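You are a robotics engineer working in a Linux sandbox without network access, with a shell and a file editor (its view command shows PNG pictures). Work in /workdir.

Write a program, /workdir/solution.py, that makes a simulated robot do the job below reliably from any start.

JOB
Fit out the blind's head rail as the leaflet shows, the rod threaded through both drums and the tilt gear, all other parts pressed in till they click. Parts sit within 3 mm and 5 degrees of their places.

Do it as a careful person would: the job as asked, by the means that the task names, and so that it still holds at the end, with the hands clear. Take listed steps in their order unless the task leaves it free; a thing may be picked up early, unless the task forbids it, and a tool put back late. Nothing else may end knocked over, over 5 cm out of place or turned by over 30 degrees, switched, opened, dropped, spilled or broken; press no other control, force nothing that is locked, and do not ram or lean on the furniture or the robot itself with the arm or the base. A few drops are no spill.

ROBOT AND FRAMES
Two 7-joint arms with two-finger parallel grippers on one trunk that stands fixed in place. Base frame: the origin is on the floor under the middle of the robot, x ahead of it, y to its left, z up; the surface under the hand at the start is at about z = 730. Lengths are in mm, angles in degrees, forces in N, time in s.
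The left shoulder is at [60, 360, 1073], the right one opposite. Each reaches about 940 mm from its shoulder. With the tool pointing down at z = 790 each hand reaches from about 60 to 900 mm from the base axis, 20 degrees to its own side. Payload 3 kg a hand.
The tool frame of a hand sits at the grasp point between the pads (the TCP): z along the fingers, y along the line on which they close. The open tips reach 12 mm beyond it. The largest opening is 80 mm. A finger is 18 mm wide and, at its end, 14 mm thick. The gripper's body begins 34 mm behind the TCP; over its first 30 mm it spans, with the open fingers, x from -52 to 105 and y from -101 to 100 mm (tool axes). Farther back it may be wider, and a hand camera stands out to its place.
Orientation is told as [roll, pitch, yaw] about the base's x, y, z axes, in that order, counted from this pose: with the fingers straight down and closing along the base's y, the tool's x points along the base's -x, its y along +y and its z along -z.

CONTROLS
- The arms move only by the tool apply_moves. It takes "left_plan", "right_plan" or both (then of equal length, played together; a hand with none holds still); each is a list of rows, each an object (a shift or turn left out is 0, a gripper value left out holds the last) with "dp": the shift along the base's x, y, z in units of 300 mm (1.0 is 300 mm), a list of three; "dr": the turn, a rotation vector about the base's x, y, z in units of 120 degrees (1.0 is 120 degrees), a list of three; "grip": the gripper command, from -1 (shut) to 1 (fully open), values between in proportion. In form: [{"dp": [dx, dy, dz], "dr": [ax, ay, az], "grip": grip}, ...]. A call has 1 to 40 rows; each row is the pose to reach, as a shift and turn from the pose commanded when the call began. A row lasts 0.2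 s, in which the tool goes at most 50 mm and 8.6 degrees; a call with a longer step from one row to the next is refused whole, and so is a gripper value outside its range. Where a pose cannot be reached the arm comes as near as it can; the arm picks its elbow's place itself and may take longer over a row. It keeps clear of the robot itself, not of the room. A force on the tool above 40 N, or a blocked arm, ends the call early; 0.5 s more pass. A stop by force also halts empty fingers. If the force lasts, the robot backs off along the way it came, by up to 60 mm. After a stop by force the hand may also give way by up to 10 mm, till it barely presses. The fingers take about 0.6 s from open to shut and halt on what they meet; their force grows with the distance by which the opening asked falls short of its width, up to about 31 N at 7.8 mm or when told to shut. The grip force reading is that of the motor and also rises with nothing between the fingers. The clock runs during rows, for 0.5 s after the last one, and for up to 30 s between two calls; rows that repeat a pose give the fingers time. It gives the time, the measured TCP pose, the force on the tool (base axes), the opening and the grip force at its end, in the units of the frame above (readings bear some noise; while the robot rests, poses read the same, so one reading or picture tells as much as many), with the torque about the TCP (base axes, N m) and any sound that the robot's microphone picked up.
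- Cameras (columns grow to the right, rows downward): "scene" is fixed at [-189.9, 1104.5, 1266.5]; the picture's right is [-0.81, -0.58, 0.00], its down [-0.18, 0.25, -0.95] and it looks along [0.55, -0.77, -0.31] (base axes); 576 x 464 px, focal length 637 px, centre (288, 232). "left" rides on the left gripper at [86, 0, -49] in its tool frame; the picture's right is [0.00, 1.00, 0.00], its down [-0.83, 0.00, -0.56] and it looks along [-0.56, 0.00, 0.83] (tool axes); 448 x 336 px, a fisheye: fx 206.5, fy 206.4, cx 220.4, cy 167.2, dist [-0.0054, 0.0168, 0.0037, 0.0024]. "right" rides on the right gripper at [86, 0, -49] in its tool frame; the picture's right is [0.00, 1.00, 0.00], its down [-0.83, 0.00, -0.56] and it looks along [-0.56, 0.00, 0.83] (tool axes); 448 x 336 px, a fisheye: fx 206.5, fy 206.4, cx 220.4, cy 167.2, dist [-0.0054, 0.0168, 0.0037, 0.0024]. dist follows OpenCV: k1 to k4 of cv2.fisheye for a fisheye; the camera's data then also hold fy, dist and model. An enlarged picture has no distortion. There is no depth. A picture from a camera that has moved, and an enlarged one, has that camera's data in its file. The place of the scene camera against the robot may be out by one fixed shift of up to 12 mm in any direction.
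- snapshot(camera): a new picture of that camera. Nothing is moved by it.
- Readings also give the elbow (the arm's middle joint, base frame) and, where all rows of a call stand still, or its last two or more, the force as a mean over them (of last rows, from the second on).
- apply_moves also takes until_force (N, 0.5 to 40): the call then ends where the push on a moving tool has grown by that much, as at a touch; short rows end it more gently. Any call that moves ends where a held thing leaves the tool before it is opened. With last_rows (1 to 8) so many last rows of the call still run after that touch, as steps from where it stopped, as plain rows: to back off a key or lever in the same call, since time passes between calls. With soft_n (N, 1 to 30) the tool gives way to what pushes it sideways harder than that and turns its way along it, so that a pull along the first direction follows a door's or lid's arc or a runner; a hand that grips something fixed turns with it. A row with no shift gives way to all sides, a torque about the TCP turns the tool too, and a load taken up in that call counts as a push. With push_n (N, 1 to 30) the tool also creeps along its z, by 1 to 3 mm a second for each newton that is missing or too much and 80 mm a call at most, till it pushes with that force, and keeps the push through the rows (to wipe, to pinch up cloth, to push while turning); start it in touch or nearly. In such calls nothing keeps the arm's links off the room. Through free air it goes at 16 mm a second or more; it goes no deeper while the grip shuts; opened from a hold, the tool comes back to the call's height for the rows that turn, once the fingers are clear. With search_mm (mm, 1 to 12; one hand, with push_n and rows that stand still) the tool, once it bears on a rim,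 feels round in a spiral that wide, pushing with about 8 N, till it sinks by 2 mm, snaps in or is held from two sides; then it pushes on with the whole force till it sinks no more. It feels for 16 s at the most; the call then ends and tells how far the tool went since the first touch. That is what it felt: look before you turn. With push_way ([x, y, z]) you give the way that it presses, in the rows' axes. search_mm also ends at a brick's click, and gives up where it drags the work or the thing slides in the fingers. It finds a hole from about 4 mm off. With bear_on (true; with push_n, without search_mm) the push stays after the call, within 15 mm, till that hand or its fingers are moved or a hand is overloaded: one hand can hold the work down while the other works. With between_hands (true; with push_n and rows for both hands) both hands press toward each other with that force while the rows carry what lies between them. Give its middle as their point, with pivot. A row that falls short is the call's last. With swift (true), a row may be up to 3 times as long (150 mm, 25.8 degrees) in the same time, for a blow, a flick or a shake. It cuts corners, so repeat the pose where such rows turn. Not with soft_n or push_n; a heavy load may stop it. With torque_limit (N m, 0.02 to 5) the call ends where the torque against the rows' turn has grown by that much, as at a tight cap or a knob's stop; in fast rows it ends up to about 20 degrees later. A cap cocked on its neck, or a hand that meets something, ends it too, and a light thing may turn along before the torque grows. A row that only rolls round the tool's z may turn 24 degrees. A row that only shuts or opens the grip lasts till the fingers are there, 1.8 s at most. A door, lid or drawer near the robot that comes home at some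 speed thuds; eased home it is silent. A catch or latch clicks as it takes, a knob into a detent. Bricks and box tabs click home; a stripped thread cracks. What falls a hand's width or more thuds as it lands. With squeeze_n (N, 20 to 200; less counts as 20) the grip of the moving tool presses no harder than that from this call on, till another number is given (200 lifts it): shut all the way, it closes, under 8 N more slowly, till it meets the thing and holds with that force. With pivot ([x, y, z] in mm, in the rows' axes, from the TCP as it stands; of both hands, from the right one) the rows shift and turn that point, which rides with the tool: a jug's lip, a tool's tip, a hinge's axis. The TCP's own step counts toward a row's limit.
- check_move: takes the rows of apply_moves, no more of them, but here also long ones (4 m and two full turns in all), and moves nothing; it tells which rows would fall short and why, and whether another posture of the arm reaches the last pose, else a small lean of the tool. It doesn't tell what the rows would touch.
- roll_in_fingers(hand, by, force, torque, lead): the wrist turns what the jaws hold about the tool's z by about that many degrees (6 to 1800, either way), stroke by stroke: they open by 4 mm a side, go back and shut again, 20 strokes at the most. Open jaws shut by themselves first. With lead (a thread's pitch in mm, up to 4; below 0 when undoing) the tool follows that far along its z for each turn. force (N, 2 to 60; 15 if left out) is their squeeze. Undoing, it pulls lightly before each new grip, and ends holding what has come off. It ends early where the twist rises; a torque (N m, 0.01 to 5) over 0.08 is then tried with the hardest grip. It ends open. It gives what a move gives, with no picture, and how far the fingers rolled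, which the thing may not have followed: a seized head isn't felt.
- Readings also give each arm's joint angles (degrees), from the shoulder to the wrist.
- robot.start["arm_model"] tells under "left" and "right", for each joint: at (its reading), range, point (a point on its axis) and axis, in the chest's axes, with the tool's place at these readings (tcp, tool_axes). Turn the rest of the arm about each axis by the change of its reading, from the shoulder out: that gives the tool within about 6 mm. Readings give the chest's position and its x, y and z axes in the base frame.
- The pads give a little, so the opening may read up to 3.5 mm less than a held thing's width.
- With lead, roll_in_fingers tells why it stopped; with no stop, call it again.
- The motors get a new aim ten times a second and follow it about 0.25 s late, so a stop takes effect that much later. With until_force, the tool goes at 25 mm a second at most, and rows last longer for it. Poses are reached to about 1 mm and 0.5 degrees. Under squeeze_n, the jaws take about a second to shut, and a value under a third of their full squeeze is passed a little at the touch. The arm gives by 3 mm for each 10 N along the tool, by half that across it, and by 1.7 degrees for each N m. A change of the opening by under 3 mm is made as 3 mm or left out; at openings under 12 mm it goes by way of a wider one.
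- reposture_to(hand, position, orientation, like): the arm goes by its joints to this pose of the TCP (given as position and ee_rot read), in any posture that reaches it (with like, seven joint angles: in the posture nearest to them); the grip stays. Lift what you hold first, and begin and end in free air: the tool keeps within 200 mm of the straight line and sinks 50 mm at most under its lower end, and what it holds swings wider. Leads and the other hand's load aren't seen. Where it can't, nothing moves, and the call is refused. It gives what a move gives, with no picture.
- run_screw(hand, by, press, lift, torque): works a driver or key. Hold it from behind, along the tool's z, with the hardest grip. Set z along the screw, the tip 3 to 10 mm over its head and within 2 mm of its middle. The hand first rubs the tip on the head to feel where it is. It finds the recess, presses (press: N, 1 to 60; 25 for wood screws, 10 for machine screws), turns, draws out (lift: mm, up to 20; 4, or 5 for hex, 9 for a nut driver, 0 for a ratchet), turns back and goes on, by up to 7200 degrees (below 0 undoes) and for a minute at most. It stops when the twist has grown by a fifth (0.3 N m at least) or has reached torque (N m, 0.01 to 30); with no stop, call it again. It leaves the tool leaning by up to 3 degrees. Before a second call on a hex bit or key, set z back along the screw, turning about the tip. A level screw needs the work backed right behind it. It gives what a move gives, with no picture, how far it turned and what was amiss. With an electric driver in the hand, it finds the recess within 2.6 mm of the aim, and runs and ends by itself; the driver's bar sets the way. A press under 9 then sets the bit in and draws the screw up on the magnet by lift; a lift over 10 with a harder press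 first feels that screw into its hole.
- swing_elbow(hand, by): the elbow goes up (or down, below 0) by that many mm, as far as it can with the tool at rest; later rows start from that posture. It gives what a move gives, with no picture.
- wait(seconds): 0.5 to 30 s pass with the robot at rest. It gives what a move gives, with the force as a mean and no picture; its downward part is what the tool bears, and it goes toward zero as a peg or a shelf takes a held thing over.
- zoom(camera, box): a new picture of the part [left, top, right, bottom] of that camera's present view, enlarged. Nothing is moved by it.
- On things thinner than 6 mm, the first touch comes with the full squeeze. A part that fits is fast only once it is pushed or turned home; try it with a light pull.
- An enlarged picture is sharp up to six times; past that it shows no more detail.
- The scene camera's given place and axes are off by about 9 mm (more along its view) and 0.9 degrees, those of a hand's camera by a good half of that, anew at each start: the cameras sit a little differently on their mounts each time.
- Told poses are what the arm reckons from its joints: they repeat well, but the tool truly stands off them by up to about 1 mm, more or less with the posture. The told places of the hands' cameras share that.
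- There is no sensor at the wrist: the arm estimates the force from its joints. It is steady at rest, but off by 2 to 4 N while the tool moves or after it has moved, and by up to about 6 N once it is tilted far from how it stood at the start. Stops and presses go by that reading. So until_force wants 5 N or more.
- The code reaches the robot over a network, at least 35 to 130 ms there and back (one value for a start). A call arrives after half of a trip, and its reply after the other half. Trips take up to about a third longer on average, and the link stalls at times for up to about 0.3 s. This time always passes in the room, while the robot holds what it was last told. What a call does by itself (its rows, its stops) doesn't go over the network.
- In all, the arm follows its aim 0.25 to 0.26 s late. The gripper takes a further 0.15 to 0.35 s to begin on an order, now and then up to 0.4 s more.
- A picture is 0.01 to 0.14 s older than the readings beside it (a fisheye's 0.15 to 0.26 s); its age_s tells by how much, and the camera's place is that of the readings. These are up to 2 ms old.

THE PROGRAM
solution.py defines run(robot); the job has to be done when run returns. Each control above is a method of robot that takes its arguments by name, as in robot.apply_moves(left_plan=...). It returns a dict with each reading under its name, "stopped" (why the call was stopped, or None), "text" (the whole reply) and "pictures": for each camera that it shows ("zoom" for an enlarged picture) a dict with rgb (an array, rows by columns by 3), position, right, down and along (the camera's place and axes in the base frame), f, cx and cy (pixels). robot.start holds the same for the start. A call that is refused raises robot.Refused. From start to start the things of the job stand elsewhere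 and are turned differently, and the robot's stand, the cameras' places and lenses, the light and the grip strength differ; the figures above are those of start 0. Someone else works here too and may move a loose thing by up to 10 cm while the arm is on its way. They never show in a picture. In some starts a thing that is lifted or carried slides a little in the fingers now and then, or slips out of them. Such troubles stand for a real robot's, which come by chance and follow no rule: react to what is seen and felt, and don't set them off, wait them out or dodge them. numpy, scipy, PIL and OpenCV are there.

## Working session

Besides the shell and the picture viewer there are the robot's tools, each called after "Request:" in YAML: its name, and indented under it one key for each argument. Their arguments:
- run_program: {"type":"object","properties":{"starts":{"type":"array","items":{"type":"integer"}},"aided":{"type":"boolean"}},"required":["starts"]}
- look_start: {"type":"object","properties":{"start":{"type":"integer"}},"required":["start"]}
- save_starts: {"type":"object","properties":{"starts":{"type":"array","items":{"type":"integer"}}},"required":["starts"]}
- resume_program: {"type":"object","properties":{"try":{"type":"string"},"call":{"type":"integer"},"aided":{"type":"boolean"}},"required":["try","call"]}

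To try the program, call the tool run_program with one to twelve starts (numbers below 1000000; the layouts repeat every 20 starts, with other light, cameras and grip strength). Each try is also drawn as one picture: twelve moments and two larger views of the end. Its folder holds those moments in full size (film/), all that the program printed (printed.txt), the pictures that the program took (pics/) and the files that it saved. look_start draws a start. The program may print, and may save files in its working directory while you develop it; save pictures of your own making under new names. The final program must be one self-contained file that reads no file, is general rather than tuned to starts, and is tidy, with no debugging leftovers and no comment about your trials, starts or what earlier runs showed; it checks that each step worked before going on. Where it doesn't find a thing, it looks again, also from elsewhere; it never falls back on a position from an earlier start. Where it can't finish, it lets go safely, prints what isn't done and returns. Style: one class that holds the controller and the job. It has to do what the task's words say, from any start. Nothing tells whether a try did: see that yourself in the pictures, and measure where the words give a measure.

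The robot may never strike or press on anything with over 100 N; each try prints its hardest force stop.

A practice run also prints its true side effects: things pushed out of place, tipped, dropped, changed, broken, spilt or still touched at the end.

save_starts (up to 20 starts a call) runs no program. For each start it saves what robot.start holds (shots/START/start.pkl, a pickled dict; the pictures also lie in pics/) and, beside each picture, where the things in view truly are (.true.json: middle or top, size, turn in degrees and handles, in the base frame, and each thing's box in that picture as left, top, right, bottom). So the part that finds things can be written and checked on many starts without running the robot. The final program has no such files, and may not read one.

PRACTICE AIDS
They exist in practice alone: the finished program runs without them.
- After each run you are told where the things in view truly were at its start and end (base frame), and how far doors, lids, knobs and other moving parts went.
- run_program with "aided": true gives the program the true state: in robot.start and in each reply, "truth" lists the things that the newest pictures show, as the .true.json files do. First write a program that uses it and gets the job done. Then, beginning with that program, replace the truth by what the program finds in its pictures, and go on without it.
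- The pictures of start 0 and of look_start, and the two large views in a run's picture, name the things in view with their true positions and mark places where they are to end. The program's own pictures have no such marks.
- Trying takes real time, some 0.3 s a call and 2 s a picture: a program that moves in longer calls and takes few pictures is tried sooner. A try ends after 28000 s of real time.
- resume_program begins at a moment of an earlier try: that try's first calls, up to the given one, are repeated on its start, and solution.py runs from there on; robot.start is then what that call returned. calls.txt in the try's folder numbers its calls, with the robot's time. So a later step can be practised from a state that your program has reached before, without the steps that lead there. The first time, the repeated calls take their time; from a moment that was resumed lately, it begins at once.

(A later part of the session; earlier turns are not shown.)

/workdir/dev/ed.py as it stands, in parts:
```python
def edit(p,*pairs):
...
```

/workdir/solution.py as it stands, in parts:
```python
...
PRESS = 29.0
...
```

```bash
cd /workdir; cat dev/build.py; cat dev/src/60_steps.py
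```

```text
import glob,sys
src=''.join(open(f).read() for f in sorted(glob.glob('/workdir/dev/src/*.py')))
open('/workdir/dev/sol.py','w').write(src.rstrip()+'\n')
if len(sys.argv)>1:
    extra=''.join(open(f).read() for f in sys.argv[1:] if f!='clean')
    open('/workdir/solution.py','w').write(src.rstrip()+'\n'+extra)

    def register(self, view, point):
        """Moves a view's camera so that the rail and the parts in it show where they belong; gives that move."""
        centre = shifted(self.rail.pose, point - self.rail.pose[:3, 3])
        move = camera_correction(view, centre, [self.rail, *self.fitted], self.loose + ([self.load()] if self.held else []))
        view.eye = move @ view.eye
        view.blinds = [make_thing(thing.shape, move @ thing.pose) for thing in view.blinds]
        return move

    # ---- taking and letting go

    def load(self):
        """The held part where it is now."""
        return make_thing(self.held.part.shape, self.tool(self.held.hand) @ self.held.pose, self.held.part.name)

    def choose(self, ways):
        """The first of these transfers that an arm makes with ease, a later one after mishaps; None if there is none."""
        rated = []
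        for way in itertools.islice(ways, 30):
            rated.insert(0, (min(most_leeway(way.hand, path_of(way), self.obstacles()), EASY), way))
            if sum(ease == EASY for ease, _ in rated) >= max(self.mishaps, 1):
                break
        ease, way = max(rated, key=lambda pair: pair[0], default=(0, None))
        return way if ease > 0.1 else None

    def confirm(self, hand, part):
        """Looks from close by whether the part still lies where it was found, and corrects its pose."""
        view, others = self.zoom(hand, middle_of(part), 60), self.around(part)
        places = [part.pose] + search(part.shape, [part.pose], shift_grid(14, 1), [view], others, part.name, cell=1.0)
        place, score = best_fit(part.shape, places, [view], (1.5,) * 3 + (2,) * 3, others)
        if score < max(0.64 - 0.08 * self.mishaps, 0.45):
            self.forget(part)
            raise RuntimeError('it is no longer where it was found')
        part.pose = settle(part.name, place, [view], others)

    def close_on(self, hand, part, grip):
        """Shuts the fingers; tells whether they then hold the part."""
        self.set_opening(hand, 0)
        if max(grip.width - 6, 3) < self.opening(hand) < grip.width + 2.5:
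            self.forget(part)
            self.held = SimpleNamespace(hand=hand, part=part, pose=inverse(grip.pose), width=grip.width)
        return self.held is not None

    def grasp(self, hand, part, grip, opening):
        """Lowers a hand that waits over the part and closes it on it."""
        take = part.pose @ grip.pose
        self.follow({hand: [take @ pose((0, 0, -APPROACH)), take]}, until_force=GUARD)
        if length(self.tool(hand)[:3, 3] - take[:3, 3]) > 2.5 or not self.close_on(hand, part, grip):
            self.forget(part)
            self.withdraw(hand, opening)
            raise RuntimeError('the fingers did not get hold of it')

    def pick(self, way):
        hand, part = way.hand, way.part
        over, *onward = path_of(way)
        self.travel(hand, over, onward, opening=way.opening)
        self.confirm(hand, part)
        if room_for(hand, part.pose @ way.grip.pose, way.opening, self.around()) < 0.5:
            raise RuntimeError('there is no room to take it')
        self.grasp(hand, part, way.grip, way.opening)
        self.move(hand, raised(self.tool(hand), self.held))

    def carry_over(self, goal):
        """Takes the held part to straight over the goal."""
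        put = goal @ inverse(self.held.pose)
        self.travel(self.held.hand, raised(put, self.held), [put])

    def withdraw(self, hand, opening):
        """Opens a hand and draws it back along its fingers."""
        self.set_opening(hand, opening)
        self.held = None
        back = self.tool(hand) @ pose((0, 0, -APPROACH))
        self.move(hand, back, raised(back), step=25)

    def look_in_hand(self, against=None):
        """Measures how the part sits in the fingers; against a point of the rail, if one is given."""
        hand, name, shape = self.held.hand, self.held.part.name, self.held.part.shape
        view = self.zoom(hand, middle_of(self.load()), 55 if against is None else 75)
        place = self.load().pose if against is None else self.register(view, against) @ self.load().pose
        closing = np.arange(3) == np.abs(self.held.pose[1, :3]).argmax()
        firm = (*np.where(closing, 0.6, 1.0), *np.where(closing, 0.5, 0.2))
        slack = (*np.where(closing, 0.6, 4.0), *np.where(closing, 5.0, 0.3))
        fit, score = best_fit(shape, [place], [view], firm, reaches=(4, 3, 2, 1))
        places = [place]
        if score < SURE:
            turned = [place @ pose(shape.middle, closing * angle) @ pose(-shape.middle) for angle in range(-40, 41, 4)]
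            turned = [shifted(one, depth * view.eye[:3, 2]) for one in turned for depth in (-8, 0, 8)]
            shifts = np.outer(np.arange(-18, 18.5), np.cross(view.eye[:3, 2], view.tool[:3, 1]))
            places += search(shape, turned, shifts, [view], view.blinds, name, cell=1.0)
        slid, better = best_fit(shape, places, [view], slack, reaches=(4, 3, 2, 1))
        if better > score + 0.05:
            fit, score = slid, better
        if score < 0.45:
            raise RuntimeError('it does not show between the fingers')
        self.held.pose = inverse(self.tool(hand)) @ (rolled_upright(shape, fit) if name in ROUND and closing[1] else fit)

    def put_down(self, goal, look=True):
        """Lays the held part down in that pose."""
        hand, part = self.held.hand, self.held.part
        self.carry_over(goal)
        if look:
            self.look_in_hand()
        put = goal @ inverse(self.held.pose)
        self.move(hand, raised(put, self.held))
        self.follow({hand: [shifted(put, (0, 0, 4))]}, until_force=GUARD)
        if not self.readings['stopped']:
            self.follow({hand: [shifted(put, (0, 0, -1.5))]}, step=2, until_force=GUARD)
        part.pose = goal
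        self.loose.append(part)
        self.withdraw(hand, self.held.width + RELEASE + 3)

    def ways_to_lay(self, part, turn, spots):
        """The transfers that lay a part with that turn on one of the spots, where it stands or can be stood up from."""
        others, onward, useful = self.around(part), None, {}
        for way in transfers(part, turning_grips(part, turn), stands_on(part, turn, spots), others):
            if tilt_of(turn) > 1 and id(way.goal) not in useful:
                laid = make_thing(part.shape, way.goal)
                onward = turning_grips(laid, np.eye(4)) if onward is None else onward
                useful[id(way.goal)] = self.choose(transfers(laid, onward, stands_on(laid, np.eye(4), spots), others))
            if useful.get(id(way.goal), True):
                yield way

    def rearrange(self, part, near):
        """Moves a part to a free spot, standing if that can be done in one go; tells whether it could."""
        spots = free_spots(self.board, self.around(part), near)
        for turn in better_turns(part):
            way = self.choose(self.ways_to_lay(part, turn, spots))
            if way:
                self.pick(way)
                self.put_down(way.goal)
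                return True
        return False

    def free_hand(self):
        """Lets go of what is still held after a mishap: back where it came from, a threaded rod where it is."""
        hand, load = self.held.hand, self.load()
        self.set_opening(hand, 0)
        if load.name == 'rod' and self.is_threaded(load):
            self.loose.append(load)
            self.withdraw(hand, 15)
        elif self.opening(hand) > 3:
            if load.name == 'rod' and length(self.tip_of(load)[::2]) < 35:
                self.draw_rod_back(DRUM_MOUTHS[0] - 20)
            self.put_down(self.held.part.pose, look=False)
        else:
            self.lost = load
            self.withdraw(hand, 0)

    # ---- fitting parts

    def place_in_rail(self, kind, y):
        lift = {'drum': ROD_HEIGHT - SHAPES['drum'].middle[2], 'rod': ROD_HEIGHT}.get(kind, 0)
        return self.rail.pose @ pose((0, y, FLOOR + lift))

    def along_rail(self, thing):
        return carry(inverse(self.rail.pose), middle_of(thing))[1]

    def press(self, hand, force=PRESS):
        """Presses straight down, slowly, till the hand bears that force."""
        borne = max(self.readings[f'{hand}_wrist_force'][2], 0)
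        self.follow({hand: [shifted(self.tool(hand), (0, 0, -18))]}, step=1.0, until_force=max(force - borne, GUARD))

    def seat(self, goal):
        """Presses the held part into its place and lets go; once inside it isn't pulled back, which would lift the rail."""
        hand, part, width, clicks = self.held.hand, self.held.part, self.held.width, self.clicks
        for _ in range(3):
            self.carry_over(goal)
            self.look_in_hand(against=goal[:3, 3])
            put = goal @ inverse(self.held.pose)
            if room_for(hand, put, width + RELEASE, self.around()) < -1:
                raise RuntimeError('it has slid too far in the fingers')
            if self.rehearsed(hand, [put])[1] < 0:
                raise RuntimeError('the arm does not reach its place')
            self.trim(hand, shifted(put, (0, 0, OVER_RAIL_Z - goal[2, 3])))
            self.follow({hand: [shifted(put, (0, 0, 4))]}, until_force=GUARD)
            if self.opening(hand) < width - 6:
                raise RuntimeError('it has slipped out of the fingers')
            if self.load().pose[2, 3] < IN_RAIL_Z:
                break
        else:
            raise RuntimeError('it does not go into the rail')
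        self.press(hand)
        self.held = None
        self.placed = SimpleNamespace(part=make_thing(part.shape, goal, part.name), clicks=clicks)
        self.withdraw(hand, width + RELEASE)

    def misfit(self, hand, part):
        """How far a part is seen from its place in the rail: 1 is the most that may pass."""
        view = self.zoom(hand, middle_of(part), 75)
        self.register(view, middle_of(part))
        others = self.around(part)
        places = [shifted(part.pose, (0, 0, rise)) for rise in (0, 4, 8)]
        places += [part.pose @ pose((0, play, 0)) for play in (-0.8, 0.8) if part.name == 'drum']
        place, score = best_fit(part.shape, places, [view], (0.5, 0.5, 3, 2, 2 * (part.name not in ROUND), 1), others, (3, 2, 1, 1))
        if score < 0.45 or colour_share(part.name, place, [view], others) < 0.1:
            return np.inf
        return max(length(carry(place, part.shape.middle) - middle_of(part)) / 2.5,
                   length(turn_of(inverse(part.pose) @ place)) / 4)

    def push_home(self, hand, part, force=PRESS):
        """Presses on a part in the rail with the shut fingertips."""
        top = FLOOR if part.name == 'cradle' else part.shape.high[2]
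        tools = [part.pose @ pose((0, 0, top + 3), (0, lean, 0)) @ pose((0, 0, 12), (0, 0, yaw)) @ DOWN
                 for yaw in (0, 90, 180, 270) for lean in (0, -10, 10)]
        tool = min(tools, key=lambda one: effort(hand, one) + abs(one[0, 2]) - 2 * min(room_for(hand, one, 0, self.around()), 2))
        self.travel(hand, raised(tool), [tool], opening=0)
        self.follow({hand: [tool]}, until_force=GUARD)
        self.press(hand, force)
        self.withdraw(hand, 0)

    def look_over(self, part, dip=70):
        """Puts the nearer hand's camera over a part in the rail; gives that hand."""
        hand = 'left' if self.along_rail(part) > 50 else 'right'
        self.look_at(hand, carry(self.rail.pose, (0, 110 * SIDE[hand], 20)), 230, heading(self.rail.pose[:, 0]), dip)
        return hand

    def is_home(self, part, may_press):
        """Whether a fitted part is in its place, in doubt seen from two angles; one that may be pressed gets a push first."""
        for dip in (70, 60):
            hand = self.look_over(part, dip)
            misfit = self.misfit(hand, part)
            if misfit <= 1:
                return True
        if misfit == np.inf or not may_press:
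            return False
        self.push_home(hand, part)
        return self.misfit(hand, part) <= 1

    def loose_part(self, kind):
        """The loose part of that kind that lies farthest to the left, where the rail is filled first."""
        if kind in self.missing():
            self.survey(kind)
        parts = [thing for thing in self.loose if thing.name == kind]
        if not parts:
            raise RuntimeError('it is not in sight')
        return max(parts, key=lambda part: part.pose[1, 3])

    def way_into_rail(self, kind, y):
        """The transfer that takes a part to its place, first standing it up or clearing the way to it if need be."""
        goal = self.place_in_rail(kind, y)
        goals = [(goal, 0), (goal @ pose(turn=(0, 0, 180)), 0)]
        for _ in range(5):
            part = self.loose_part(kind)
            way = self.choose(transfers(part, seating_grips(kind), goals, self.around(part)))
            if way:
                return way
            nearest = sorted(self.loose, key=lambda thing: length(middle_of(thing) - middle_of(part)))[:3]
            if not any(self.rearrange(thing, goal[:3, 3]) for thing in nearest if thing.name != 'rod'):
                raise RuntimeError('it lies where no hand can take it')
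        raise RuntimeError('it could not be stood up')

    def make_fast(self, hand):
        """Checks the part that was just let go in the rail, and presses it on if it hasn't clicked."""
        part, clicks = self.placed.part, self.placed.clicks
        misfit = self.misfit(hand, part)
        for force in (PRESS + 1, PRESS + 4):
            if self.clicks == clicks and (misfit > 1 or part.name != 'drum'):
                self.push_home(hand, part, force)
                misfit = self.misfit(hand, part)
        self.placed = None
        if self.clicks == clicks and misfit > 1:
            self.lost = part
            raise RuntimeError('it is not home')
        if self.clicks == clicks and part.name != 'drum':
            print(f'{NAMES[part.name]}: it sits in its place, but no click was heard')
        self.fitted.append(part)

    def fit(self, kind, y):
        if self.placed:
            self.make_fast(self.look_over(self.placed.part))
            return
        way = self.way_into_rail(kind, y)
        self.pick(way)
        self.seat(way.goal)
        self.make_fast(way.hand)

    # ---- threading the rod

    def tip_of(self, rod):
        """The rod's leading end: off the line of the drums in x and z, and along the rail in y."""
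        return carry(inverse(self.place_in_rail('rod', 0)) @ rod.pose, (0, ROD_HALF, 0))

    def is_threaded(self, rod):
        """Whether the rod runs into the first drum."""
        x, y, z = carry(inverse(rod.pose) @ self.place_in_rail('rod', DRUM_MOUTHS[0]), (0, 0, 0))
        return np.hypot(x, z) < 6 and abs(y) < ROD_HALF - 2

    def measure_rod(self, rod, y):
        """Corrects the loose rod's pose from the side and from over that y of it, where the right hand then waits."""
        others, spot = self.around(rod), carry(rod.pose, (0, y, 0))
        self.look_at('right', carry(rod.pose, (0, -70, 0)), 200, heading(rod.pose[:, 0]), 58)
        side, rear = self.zoom('right', spot, 110), self.zoom('right', carry(rod.pose, (0, -ROD_HALF, 0)), 70)
        take = rod.pose @ rod_grip(y).pose
        self.travel('right', raised(take @ pose((0, 0, -APPROACH))), [take], opening=30)
        views = [side, rear, self.zoom('right', carry(rod.pose, (0, y - 40, 0)), 110)]
        moves = box(range(-12, 13, 3), (0,), range(-21, 40, 3))
        turns = [pose(turn=(pitch, 0, yaw)) for pitch in np.arange(-9, 10, 1.5) for yaw in (-3, -1.5, 0, 1.5, 3)]
        place = rod_on_colour([rod.pose @ pose(move) @ turn for move in moves for turn in turns], views)
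        place = refine(rod.shape, place, views, (4, 0, 4, 2, 0, 2), others, (5, 3, 2, 1), slack=0.4)
        if agreement(rod.shape, place, views, others) < 0.45:
            self.forget(rod)
            raise RuntimeError('it is no longer where it was found')
        rod.pose = place @ pose((0, rod_end(rear, place, -1), 0))

    def take_rod(self):
        """Grips the rod with the right hand: a little behind its middle, or farther back once it is in both drums."""
        rod = self.loose_part('rod')
        if rod.pose[:3, 1] @ self.rail.pose[:3, 1] < 0:
            rod.pose = rod.pose @ pose(turn=(0, 0, 180))
        y = LAST_GRIP_Y if self.is_threaded(rod) and self.tip_of(rod)[1] > DRUM_MOUTHS[1] + 15 else FIRST_GRIP_Y
        self.measure_rod(rod, y)
        options = [(rod.pose @ pose(turn=(0, roll, 0)), rod_grip(y, ROD_GRIP_HEIGHT + lift), opening)
                   for lift in (0, 1.5, 3) for roll in (0, 15, 30, -15, -30) for opening in (24, 15)]
        rooms = [min(room_for('right', place @ grip.pose, opening, self.around(rod)), 1.5) for place, grip, opening in options]
        if max(rooms) < 0:
            raise RuntimeError('there is no room to take it')
        rod.pose, grip, opening = options[int(np.argmax(rooms))]
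        self.move('right', raised(rod.pose @ grip.pose @ pose((0, 0, -APPROACH))), opening=opening)
        self.grasp('right', rod, grip, opening)

    def rod_tool(self, tip, rise=0.0):
        """The right hand's pose that holds the rod on the line of the drums, its leading end at that y of the rail."""
        return shifted(self.place_in_rail('rod', tip - ROD_HALF), (0, 0, rise)) @ inverse(self.held.pose)

    def rod_reaches(self, tip):
        """Whether the fingers stop short of the first drum with the held rod's leading end at that y."""
        return tip - ROD_HALF + inverse(self.held.pose)[1, 3] < DRUM_MOUTHS[0] - 7

    def carry_rod(self, tip, rise=0.0, swing=(0, 0, 0), force=GUARD):
        """Moves the held rod gently, swung a little about the fingers if asked; tells whether it got there."""
        arrived = self.follow({'right': [self.rod_tool(tip, rise) @ pose(turn=swing)]}, step=3 if force > GUARD else 5, until_force=force)
        if self.opening('right') < 3:
            raise RuntimeError('it has slipped out of the fingers')
        return arrived

    def feed_rod(self, mouth, swing, force):
        """Feeds the rod's end into a funnel; tells whether it went in without catching."""
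        if not self.carry_rod(mouth - 10, swing=swing):
            return False
        self.trim('right', self.rod_tool(mouth - 10) @ pose(turn=swing))
        return self.carry_rod(mouth + FEED_DEPTH, swing=swing, force=force)

    def draw_rod_back(self, tip):
        """Pulls the rod straight back along the rail till its leading end is at that y."""
        way = min(tip - self.tip_of(self.load())[1], 0) * self.rail.pose[:3, 1]
        self.follow({'right': [shifted(self.tool('right'), way)]}, step=5, until_force=FEED)

    def watch_rod(self, tip):
        """Puts the left camera where it sees that y of the rail from the side, well away from the right arm."""
        place = self.place_in_rail('rod', tip)
        beyond, before = (viewing(carry(place, (x, 150, 205)), 0, heading(place[:, 0]), dip) for x, dip in ((150, 95), (-150, 80)))
        self.glide('left', beyond if most_leeway('left', [beyond], self.obstacles()) > EASY else before, opening=0)

    def sight_rod(self):
        """Measures the held rod against the rail, from behind and from the side; gives its end's distance from the line."""
        rod, tool = self.load(), self.tool('right')
        points = {'right': carry(tool, (-25, 0, 20)), 'left': carry(rod.pose, (0, ROD_HALF - 30, 0))}
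        views = [self.zoom(hand, point, 85) for hand, point in points.items()]
        moves = [self.register(view, point) for view, point in zip(views, points.values())]
        between_pads = inverse(rod_grip(*inverse(self.held.pose)[1:3, 3]).pose)
        places = [moves[0] @ tool @ pose(turn=(0, pivot, 0)) @ between_pads for pivot in np.arange(-15, 15.1, 0.25)]
        place = rod_on_colour(places, views[1:])
        place = place @ pose((0, rod_end(views[1], place, 1), 0))
        place = refine(rod.shape, place, views[1:], (0, 2, 1, 1, 0, 0), self.around(), (3, 2, 1))
        place = refine(rod.shape, place, views, (0.2, 2, 1, 1, 0, 0.1), self.around(), (1.5, 1, 1), slack=0.2)
        if agreement(rod.shape, place, views[1:], self.around()) < 0.3:
            raise RuntimeError('it does not show where it is held')
        _, y, height = (inverse(place) @ tool)[:3, 3]
        pitch = np.degrees(max(OVER_LOCK - height, 0) / (ROD_HALF - y))
        self.held.pose = inverse(tool) @ place @ pose((0, ROD_HALF, 0), (pitch, 0, 0)) @ pose((0, -ROD_HALF, 0))
        return length(self.tip_of(self.load())[::2])

    def enter_drum(self, mouth):
        """Aims the rod's end at a drum by sight and feeds it in, aiming anew each time that it catches or upsets the drum."""
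        drum = min((part for part in self.fitted if part.name == 'drum'), key=lambda part: abs(self.along_rail(part) - mouth))
        self.watch_rod(mouth - 20)
        for swing in SWINGS[:6]:
            for _ in range(3):
                self.carry_rod(mouth - 20)
                off = self.sight_rod()
                if off > 12 and mouth > DRUM_MOUTHS[0]:
                    raise RuntimeError('it has gone past the first drum instead of through it')
                if off < 1.5:
                    break
            if not self.rod_reaches(mouth + FEED_DEPTH):
                raise RuntimeError('it is held too far forward to reach through the drum')
            if self.feed_rod(mouth, swing, GUARD) and self.misfit('left', drum) < 1.2:
                return
            self.draw_rod_back(mouth - 20)
        raise RuntimeError('its end does not go into the drum')

    def regrip_rod(self):
        """Slides the fingers back along the threaded rod and grips it there."""
        rod, grip = self.load(), rod_grip(LAST_GRIP_Y)
        rod.pose = self.place_in_rail('rod', self.tip_of(rod)[1] - ROD_HALF)
        self.set_opening('right', 15)
        self.held = None
        self.loose.append(rod)
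        if not self.follow({'right': [rod.pose @ grip.pose]}, until_force=GUARD) or not self.close_on('right', rod, grip):
            self.withdraw('right', 15)
            raise RuntimeError('the fingers did not get hold of it again')

    def threaded_tip(self, expected):
        """Where along the rail the threaded rod's leading end is, by where the right camera sees its rear end."""
        place = self.place_in_rail('rod', expected - ROD_HALF)
        rear = carry(place, (0, 15 - ROD_HALF, 0))
        view = self.zoom('right', rear, 70)
        self.register(view, rear)
        return expected + rod_end(view, place, -1)

    def push_rod_home(self):
        """Pushes the rod on through the gear, measuring it after each stroke, and lets go; gives the y of its leading end."""
        tip = self.tip_of(self.load())[1]
        for more, swing in enumerate(SWINGS[self.mishaps:] + SWINGS[:self.mishaps]):
            if tip < GEAR_MOUTH + 15:
                self.feed_rod(GEAR_MOUTH, swing, FEED + more)
            else:
                self.carry_rod(ROD_STOP, force=FEED + more)
            expected = self.tip_of(self.load())[1]
            tip = self.threaded_tip(expected)
            self.held.pose = self.held.pose @ pose((0, tip - expected, 0))
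            if abs(tip - ROD_STOP) < 1 or not self.rod_reaches(ROD_STOP):
                break
        self.withdraw('right', 15)
        return tip

    def check_drums(self):
        """Makes sure that both drums still lie in their cradles; one that doesn't has to be fitted anew."""
        for drum in [part for part in self.fitted if part.name == 'drum']:
            if not self.is_home(drum, may_press=True):
                self.fitted = [part for part in self.fitted if part is not drum]
                self.lost = drum
                self.steps.insert(0, ('drum', round(self.along_rail(drum))))
                raise RuntimeError('a drum has come out of its cradle')

    def thread_rod(self):
        """Feeds the rod in from the lock's end, through both drums and the gear, in two strokes."""
        if self.mishaps and not self.is_threaded(self.loose_part('rod')):
            self.check_drums()
        self.take_rod()
        if not self.is_threaded(self.load()):
            strokes = [self.rod_tool(DRUM_MOUTHS[0] - 20), self.rod_tool(DRUM_MOUTHS[1] + 30)]
            self.glide('right', shifted(strokes[0], (0, 0, 45)), strokes)
            self.watch_rod(DRUM_MOUTHS[0] - 20)
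            self.sight_rod()
            self.carry_rod(DRUM_MOUTHS[0] - 20, rise=30)
            self.enter_drum(DRUM_MOUTHS[0])
        if self.tip_of(self.load())[1] < DRUM_MOUTHS[1] + 15:
            self.enter_drum(DRUM_MOUTHS[1])
            self.park('left')
            self.regrip_rod()
        tip = self.push_rod_home()
        self.look_at('right', self.place_in_rail('rod', -ROD_HALF)[:3, 3], 190, heading(self.rail.pose[:, 0]), 68)
        off = self.threaded_tip(tip) - ROD_HALF
        rod = make_thing(SHAPES['rod'], self.place_in_rail('rod', off), 'rod')
        if abs(off) > 2.2:
            self.loose.append(rod)
            raise RuntimeError('it is not home')
        self.fitted.append(rod)

    # ---- the job

    def do_step(self, kind, y):
        """Does one step of the leaflet. After mishaps it first frees the hand, and finds the part anew."""
        if self.held:
            self.free_hand()
        if kind == 'rod':
            self.thread_rod()
            return
        if self.mishaps > 1:
            self.loose = [part for part in self.loose if part.name != kind]
        self.fit(kind, y)

    def do_steps(self):
        """Takes the steps in their order, starting one over after a mishap."""
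        failures = Counter()
        while self.steps:
            kind, y = step = self.steps[0]
            self.mishaps = failures[step]
            if self.mishaps > 6:
                raise RuntimeError(f'the {NAMES[kind]} could not be fitted')
            try:
                self.do_step(kind, y)
                self.steps.remove(step)
            except self.troubles as trouble:
                print(f'{NAMES[kind]}: {trouble}')
                failures[step] += 1

    def inspect(self):
        """Looks over the fitted rail from left to right; gives the kinds of the parts that are out of place."""
        parts = sorted(self.fitted, key=self.along_rail, reverse=True)
        return [part.name for part in parts if not self.is_home(part, may_press=part.name in ('gear', 'brace', 'plug'))]

    def clear_hands(self):
        """Lets go of anything still held, on the board if nothing better works, and parks both hands."""
        if self.held:
            with contextlib.suppress(*self.troubles):
                self.free_hand()
        with contextlib.suppress(*self.troubles):
            if self.held:
                hand = self.held.hand
                self.follow({hand: [shifted(self.tool(hand), (0, 0, -150))]}, until_force=GUARD)
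                self.withdraw(hand, self.held.width + RELEASE)
            for hand in HANDS if self.board else ():
                self.park(hand)

    def work(self):
        faults = []
        try:
            self.prepare()
            self.do_steps()
            faults = self.inspect()
        except self.troubles as trouble:
            print(f'Stopped: {trouble}')
        self.clear_hands()
        undone = [NAMES[kind] for kind in faults + [kind for kind, _ in self.steps]]
        print('Not done: ' + ', '.join(undone) if undone else 'The head rail is fitted out.')


def run(robot):
    RailFitter(robot).work()
```

```bash
cd /workdir/dev; python3 - <<'E'
from ed import edit
edit('60_steps.py',("for force in (PRESS + 1, PRESS + 4):","for force in (PRESS + 1, PRESS + 4, PRESS + 7):"))
E
diff -r src src_035; cd /workdir; python3 dev/unused.py; python3 dev/build.py clean; python3 -c "import solution; print('ok')"; wc solution.py; grep -nE "open\(|pickle|truth|\.save|imwrite|np\.load|import " solution.py
```

```text
diff -r src/60_steps.py src_035/60_steps.py
256c256
<         for force in (PRESS + 1, PRESS + 4, PRESS + 7):
---
>         for force in (PRESS + 1, PRESS + 4):
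unused local search score
unused local search score
1965 lines; over 120: 40 max 138
ok
  1964  12585 102199 solution.py
7:import contextlib
8:import heapq
9:import itertools
10:from collections import Counter
11:from types import SimpleNamespace
13:import cv2
14:import numpy as np
15:from numpy.lib.stride_tricks import sliding_window_view
16:from scipy.spatial import ConvexHull
17:from scipy.spatial.transform import Rotation
```

```bash
cd /workdir; cat dev/src/10_geom.py dev/src/20_models.py dev/src/40_grips.py
```

```text
"""Fit out a blind's head rail with two arms.

Every thing of the job is modelled as a union of convex pieces. The models are matched to the
edges in the hand cameras' pictures to find the things, and they also serve to plan grasps that
touch nothing else. Lengths are in mm, angles in degrees, forces in N; poses are 4 x 4 matrices.
"""
import contextlib
import heapq
import itertools
from collections import Counter
from types import SimpleNamespace

import cv2
import numpy as np
from numpy.lib.stride_tricks import sliding_window_view
from scipy.spatial import ConvexHull
from scipy.spatial.transform import Rotation


# ---------------------------------------------------------------- poses

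def pose(position=(0, 0, 0), turn=(0, 0, 0)):
    """The pose with that position and rotation vector."""
    matrix = np.eye(4)
    matrix[:3, :3] = cv2.Rodrigues(np.radians(np.asarray(turn, float)))[0]
    matrix[:3, 3] = position
    return matrix


def inverse(matrix):
    return np.linalg.inv(matrix)


def carry(matrix, points):
    return np.asarray(points, float) @ matrix[:3, :3].T + matrix[:3, 3]


def shifted(matrix, shift):
    return pose(shift) @ matrix


def turn_of(matrix):
    return Rotation.from_matrix(matrix[:3, :3]).as_rotvec(degrees=True)


def length(vector):
    return float(np.linalg.norm(vector))


def heading(vector):
    return float(np.degrees(np.arctan2(vector[1], vector[0])))


def angle_between(a, b):
    return float(np.degrees(np.arccos(np.clip(np.dot(a, b) / length(a) / length(b), -1, 1))))


def tilt_of(matrix):
    return angle_between(matrix[:3, 2], (0, 0, 1))


# ---------------------------------------------------------------- shapes

def box(xs, ys, zs):
    return np.array(list(itertools.product(xs, ys, zs)), float)


def prism(section, ys):
    """A section given in (x, z), drawn out along y."""
    return np.array([(x, y, z) for x, z in section for y in ys], float)


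def lathe(profile, z=0.0, sides=20):
    """A profile given in (y, radius), spun round a line along y at height z."""
    angles = np.arange(sides) * 2 * np.pi / sides
    return np.array([(r * np.cos(a), y, z + r * np.sin(a)) for y, r in profile for a in angles])


def both_sides(piece, axis=0):
    return [piece, piece * np.where(np.arange(3) == axis, -1, 1)]


def footed(half_x, half_y, top):
    """A block whose bottom edges are chamfered."""
    return np.vstack([box((2 - half_x, half_x - 2), (1 - half_y, half_y - 1), (0,)),
                      box((-half_x, half_x), (-half_y, half_y), (2, top))])


def depths(shape, points):
    """How far points (in the shape's frame) lie outside each of its pieces; negative inside."""
    return np.maximum.reduceat(points @ shape.planes[:, :3].T + shape.planes[:, 3], shape.firsts, axis=1)


def make_shape(pieces, marks=(), plain=(), spacing=2.5):
    """A union of convex pieces, with points along its edges and on its skin.

    marks are flat prints that only show edges; plain pieces only hide things and take up room.
    """
    planes, edges, skin = [], [], []
    for number, corners in enumerate([*pieces, *plain, *marks]):
        hull = ConvexHull(corners)
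        solid = number < len(pieces) + len(plain)
        if solid:
            planes.append(np.unique(hull.equations.round(5) + 0.0, axis=0))
            for a, b, c in corners[hull.simplices]:
                a, b, c = max(((a, b, c), (b, c, a), (c, a, b)), key=lambda t: length(t[1] - t[2]))
                us, vs = (np.linspace(0, 1, int(length(side) / (2 * spacing)) + 2) for side in (b - a, c - a))
                skin += [a + u * (b - a) + v * (c - a) for u in us for v in vs if u + v < 1.001]
        if solid and number >= len(pieces):
            continue
        normals = hull.equations[:, :3]
        for i, k in itertools.product(range(len(normals)), range(3)):
            j = hull.neighbors[i, k]
            a, b = corners[np.delete(hull.simplices[i], k)]
            if j < i or normals[i] @ normals[j] > 0.9999 or length(b - a) < 1:
                continue
            count = max(1, round(length(b - a) / spacing))
            edges += [(a + (b - a) * (n + 0.5) / count, (b - a) / length(b - a), normals[i], normals[j])
                      for n in range(count)]
    corners = np.vstack([*pieces, *plain])
    shape = SimpleNamespace(
        pieces=[*pieces, *plain], corners=corners, low=corners.min(0), high=corners.max(0),
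        middle=(corners.min(0) + corners.max(0)) / 2, planes=np.vstack(planes),
        firsts=np.cumsum([0] + [len(p) for p in planes[:-1]]), skin=np.unique(np.round(skin, 1), axis=0))
    edges = np.array(edges).reshape(-1, 4, 3)
    point, _, one, other = edges.transpose(1, 0, 2)
    cosine = np.sum(one * other, axis=1, keepdims=True)
    keep = np.ones(len(edges), bool)
    for face, beside in ((one, other), (other, one)):
        onward = beside - cosine * face
        onward /= np.linalg.norm(onward, axis=1, keepdims=True)
        keep &= depths(shape, point + 0.4 * onward - 0.03 * face).min(axis=1) > 0
    shape.edges, shape.sharp = edges[keep], cosine[keep, 0] < 0.85
    return shape


def make_thing(shape, place, name=None):
    return SimpleNamespace(shape=shape, pose=place, name=name)


def middle_of(thing):
    return carry(thing.pose, thing.shape.middle)


def hidden(thing, points, eye):
    """Which of these points the thing hides from the eye."""
    shape, back = thing.shape, inverse(thing.pose)
    points, eye = carry(back, points), carry(back, eye)
    rays = points - eye
    along = np.clip(rays @ (shape.middle - eye) / np.sum(rays * rays, axis=1), 0, 1)
    near = np.linalg.norm(eye + along[:, None] * rays - shape.middle, axis=1) < length(shape.high - shape.middle)
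    at_point = points[near] @ shape.planes[:, :3].T + shape.planes[:, 3] + 0.15
    at_eye = shape.planes[:, :3] @ eye + shape.planes[:, 3] + 0.15
    crossing = at_point / np.where(at_point == at_eye, 1e-9, at_point - at_eye)
    enters = np.where(at_point > 0, np.where(at_eye > 0, 2, crossing), 0)
    leaves = np.where((at_point <= 0) & (at_eye > 0), crossing, 1)
    near[near] = np.any(np.maximum.reduceat(enters, shape.firsts, axis=1)
                        < np.minimum.reduceat(leaves, shape.firsts, axis=1), axis=1)
    return near


def clearance(points, things, enough=12.0):
    """The least distance from the points to the things, counted up to enough."""
    least = enough
    for thing in things:
        local = carry(inverse(thing.pose), points)
        local = local[np.all((local > thing.shape.low - least) & (local < thing.shape.high + least), axis=1)]
        if len(local):
            least = min(least, depths(thing.shape, local).min())
    return float(least)


# ---------------------------------------------------------------- the things of the job
# A part's frame has its origin under its middle, y along the rail (toward the gear) and z up.

TABLE_Z = 730.0
BOARD_Z = 748.0
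WALL_Y = -600.0
FLOOR = 3.0
ROD_HEIGHT = 23.0
ROD_HALF = 209.0
RAIL_ON_BOARD = (-80.0, 130.0, 0.0)
THICKNESS = {'lock': 30, 'gear': 34, 'plug': 12, 'cradle': 46, 'brace': 20}
ROUND = ('drum', 'rod')
LOOK_ALIKE = {'lock': (180,), 'plug': (90, 180, 270)}  # rolls that hardly change how a part looks
SEARCH_ORDER = ('rod', 'brace', 'lock', 'drum', 'cradle', 'gear', 'plug')
SEATS = [('plug', 219), ('gear', 180), ('cradle', 95), ('brace', 0), ('cradle', -95), ('lock', -175), ('plug', -219)]
STEPS = [('lock', -175), ('gear', 180), ('plug', 219), ('cradle', 95), ('cradle', -95), ('drum', 95), ('drum', -95),
         ('rod', 0), ('brace', 0), ('plug', -219)]
NAMES = {'lock': 'cord lock', 'gear': 'tilt gear', 'plug': 'end plug', 'cradle': 'drum cradle', 'drum': 'tape drum',
         'rod': 'tilt rod', 'brace': 'centre brace'}


def rail_shape():
    walls = both_sides(prism([(25.9, 0), (28.5, 0), (28.5, 40), (27.9, 40), (25.9, 38)], (-230, 230)))
    ribs, patches = [], []
    for kind, y in SEATS:
        half = THICKNESS[kind] / 2
        rib = np.vstack([box((-15, 15), (half + 0.4, half + 4.4), (FLOOR, 9)),
                         box((-14, 14), (half + 1.9, half + 2.9), (10.5,))])
        ribs += [piece + (0, y, 0) for piece in both_sides(rib, 1)]
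        if kind != 'plug':
            patches.append(box((-12, 12), (y - half + 2, y + half - 2), (FLOOR - 0.1, FLOOR + 0.2)))
    return make_shape(walls + [box((-25.9, 25.9), (-230, 230), (0, FLOOR))], patches, ribs, spacing=3)


def rests_shape():
    """The blocks on the board that hold the rail, the drums and the rod."""
    jig = both_sides(box((29, 41), (-151, 151), (0, 8))) + both_sides(box((-16, 16), (231, 245), (0, 10)), 1)
    chocks = [piece + (28, y, 0) for y in (-135, -220) for piece in both_sides(box((12, 20), (-15, 15), (0, 8)))]
    forks = both_sides(box((110, 132), (103, 117), (0, 24)), 1)
    return make_shape([], plain=[piece + RAIL_ON_BOARD for piece in jig] + chocks + forks, spacing=8)


def table_shape():
    """The table under the board and the wall at its right end."""
    top = box((-600, 600), (WALL_Y, 1200), (TABLE_Z - BOARD_Z - 40, TABLE_Z - BOARD_Z))
    return make_shape([], plain=[top, box((-600, 600), (WALL_Y - 100, WALL_Y), (-40, 800))], spacing=400)


def gear_shape():
    body = np.vstack([footed(25, 17, 39), box((-14, 14), (-17, 17), (50,))])
    funnels = both_sides(lathe([(16.9, 10), (17.2, 10)], ROD_HEIGHT), 1)
    spot = lathe([(49.9, 6), (50.2, 6)], sides=12)[:, [0, 2, 1]]
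    return make_shape([body], funnels + [spot])


def cradle_shape():
    sections = [[(7.8, 3), (25, 3), (25, 42.5), (11.5, 42.5), (7.8, 31.5)],
                [(3.3, 3), (7.8, 3), (7.8, 19), (3.3, 14.5)]]
    plate = [half for section in sections for half in both_sides(prism(section, (18, 23)))]
    plate.append(box((-3.3, 3.3), (18, 23), (3, 14.5)))
    return make_shape([footed(25, 23, 3)] + [side for piece in plate for side in both_sides(piece, 1)])


def brace_shape():
    leg = prism([(8, 32), (8, 6), (14, 0), (23, 0), (25, 2), (25, 32)], (-10, 10))
    return make_shape(both_sides(leg) + [box((-25, 25), (-10, 10), (32, 50))])


def drum_shape():
    ends = [lathe([(11.5, 15.5), (12.5, 17), (15.5, 17), (17, 15)], 17), lathe([(17, 7.5), (25, 7.5)], 17, 14)]
    return make_shape([lathe([(-11.5, 15.5), (11.5, 15.5)], 17)] + [side for end in ends for side in both_sides(end, 1)],
                      both_sides(lathe([(24.9, 6), (25.2, 6)], 17, 14), 1))


def finger_shape():
    finger = [box((-9, 9), (0, 14.3), (-5.5, 12)),
              np.vstack([box((-9, 9), (6, 14.3), (-5.5,)), box((-11, 11), (18, 26), (-22,))]),
              box((-12, 12), (18, 26), (-34, -22))]
    return make_shape(finger, spacing=1.6)


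def pads_shape():
    """The black pads of the fully open fingers."""
    pad = np.vstack([box((-9, 9), (40, 48), (-5.5,)), box((-9, 9), (40, 49), (-5, 7.5)),
                     box((-7.7, 7.7), (40, 49), (10.3,)), box((-5, 5), (40, 49), (12,))])
    return make_shape(both_sides(pad, 1), spacing=1.0)


def palm_shape():
    body = np.vstack([box((-12, 12), (-102, 102), (-34,)), box((-21, 21), (-102, 102), (-55, -110))])
    return make_shape([], plain=[body, box((-52, -28), (-16, 16), (-85, -44)),
                                 lathe([(-230, 50), (-105, 50)])[:, [0, 2, 1]]], spacing=3.5)


SHAPES = {
    'lock': make_shape([footed(25, 15, 16)], both_sides(box((10.3, 13.7), (-11, 11), (15.9, 16.4)))),
    'gear': gear_shape(),
    'plug': make_shape([footed(25, 6, 50)]),
    'cradle': cradle_shape(),
    'drum': drum_shape(),
    'brace': brace_shape(),
    'rod': make_shape([lathe([(-ROD_HALF, 1), (6 - ROD_HALF, 3.25), (ROD_HALF - 6, 3.25), (ROD_HALF, 1)], sides=24)]),
    'rail': rail_shape(),
    'board': make_shape([box((-155, 155), (-400, 400), (TABLE_Z - BOARD_Z, 0))], spacing=8),
    'rests': rests_shape(),
    'table': table_shape(),
    'leaflet': make_shape([prism([(0, 0), (135, 265), (136, 264), (1, 0)], (-210, 210))], spacing=8,
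                          plain=[prism([(20, 0), (135, 240), (193, 0)], (-200, 200))]),
    'finger': finger_shape(),
    'pads': pads_shape(),
    'palm': palm_shape(),
    'camera': make_shape([], plain=[box((75, 113), (-14, 14), (-85, -46))], spacing=3.5),
}


# ---------------------------------------------------------------- the hands

HANDS = ('left', 'right')
SIDE = {'left': 1, 'right': -1}
DOWN = np.diag([-1.0, 1.0, -1.0, 1.0])
CAMERA_AT = np.array([86.0, 0.0, -49.0])
CAMERA_DIP = 55.8
ROOMY = 255.0
CLEAR_Z = BOARD_Z + 70
OVER_RAIL_Z = BOARD_Z + 57
IN_RAIL_Z = BOARD_Z + 32
GUARD = 12.0
FEED = 20.0
PRESS = 29.0


def shoulder(hand):
    return np.array([60.0, 360.0 * SIDE[hand], 1073.0])


def gripper(tool, opening):
    """The fingers and the palm of a hand as things."""
    fingers = [make_thing(SHAPES['finger'], tool @ pose(turn=(0, 0, yaw)) @ pose((0, opening / 2, 0))) for yaw in (0, 180)]
    return fingers + [make_thing(SHAPES['palm'], tool)]


def raised(tool, held=None):
    """The pose straight over this one at which the hand and what it holds clear all that is on the board."""
    things = gripper(tool, 80) + [make_thing(SHAPES['camera'], tool)]
    if held:
        things.append(make_thing(held.part.shape, tool @ held.pose))
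    lowest = min(carry(thing.pose, thing.shape.corners)[:, 2].min() for thing in things)
    return shifted(tool, (0, 0, max(CLEAR_Z - lowest, 0)))


def wrist_of(hand, tool):
    """Where the wrist joint is expected: behind the tool and off its axis, toward the elbow."""
    behind = carry(tool, (0, 0, -207))
    elbow = shoulder(hand) + (behind - shoulder(hand)) * (0.35, 0.35, 0) + (0, 0, 230)
    aside = np.cross(tool[:3, 2], np.cross(elbow - behind, tool[:3, 2]))
    return behind + 88 * aside / max(length(aside), 1e-6)


def room_for(hand, tool, opening, things):
    """How far a hand in that pose keeps from the things."""
    parts = [*gripper(tool, opening), make_thing(SHAPES['camera'], tool)]
    points = np.vstack([carry(part.pose, part.shape.skin) for part in parts])
    return min(clearance(points, things), clearance(wrist_of(hand, tool)[None], things, 75) - 60)


def yaw_and_lean(hand, tool):
    """A tool's turn as a yaw from the middle of the wrist's range, that middle, and a lean."""
    axis = np.cross((0, 0, 1), -tool[:3, 2])
    lean = axis / max(length(axis), 1e-9) * angle_between(tool[:3, 2], (0, 0, -1))
    middle = heading(tool[:3, 3] - shoulder(hand)) - 45 * SIDE[hand]
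    return (heading((pose(turn=-lean) @ tool @ DOWN)[:, 0]) - middle + 180) % 360 - 180, middle, lean


def eased(hand, tool):
    """The pose moved out till the wrist is not cramped against the shoulder."""
    reach = (wrist_of(hand, tool) - shoulder(hand)) * (1, 1, 0)
    return shifted(tool, reach * max(ROOMY / length(reach) - 1, 0))


def poses_between(hand, first, last, step, turn_step=8.0):
    """Poses on the straight way to last, turning the way round that the wrist allows."""
    (yaw0, middle0, lean0), (yaw1, middle1, lean1) = yaw_and_lean(hand, first), yaw_and_lean(hand, last)
    start = np.array([*first[:3, 3], *lean0, yaw0 + middle0])
    change = np.array([*last[:3, 3], *lean1, yaw1 + middle1]) - start
    count = int(max(length(change[:3]) / step, (length(change[3:6]) + abs(change[6])) / turn_step)) + 1
    stages = (start + change * k / count for k in range(1, count + 1))
    return [pose(stage[:3], stage[3:6]) @ pose(turn=(0, 0, stage[6])) @ DOWN for stage in stages]


def row_to(origin, target):
    return {'dp': ((target[:3, 3] - origin[:3, 3]) / 300).tolist(), 'dr': (turn_of(target @ inverse(origin)) / 120).tolist()}


def viewing(point, distance, bearing, dip):
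    """The tool's pose from which its camera looks at the point along that bearing, down by dip."""
    ahead = carry(pose(turn=(0, 0, bearing)) @ pose(turn=(0, dip, 0)), (distance, 0, 0))
    turn = pose(turn=(0, 0, bearing)) @ pose(turn=(0, dip - CAMERA_DIP, 0)) @ DOWN
    return shifted(turn, point - ahead - carry(turn, CAMERA_AT))


def mount_error(numbers):
    """The shift and turn of a camera on its mount, in the tool's frame."""
    return pose(CAMERA_AT) @ pose(numbers[:3], numbers[3:6]) @ pose(-CAMERA_AT)
```

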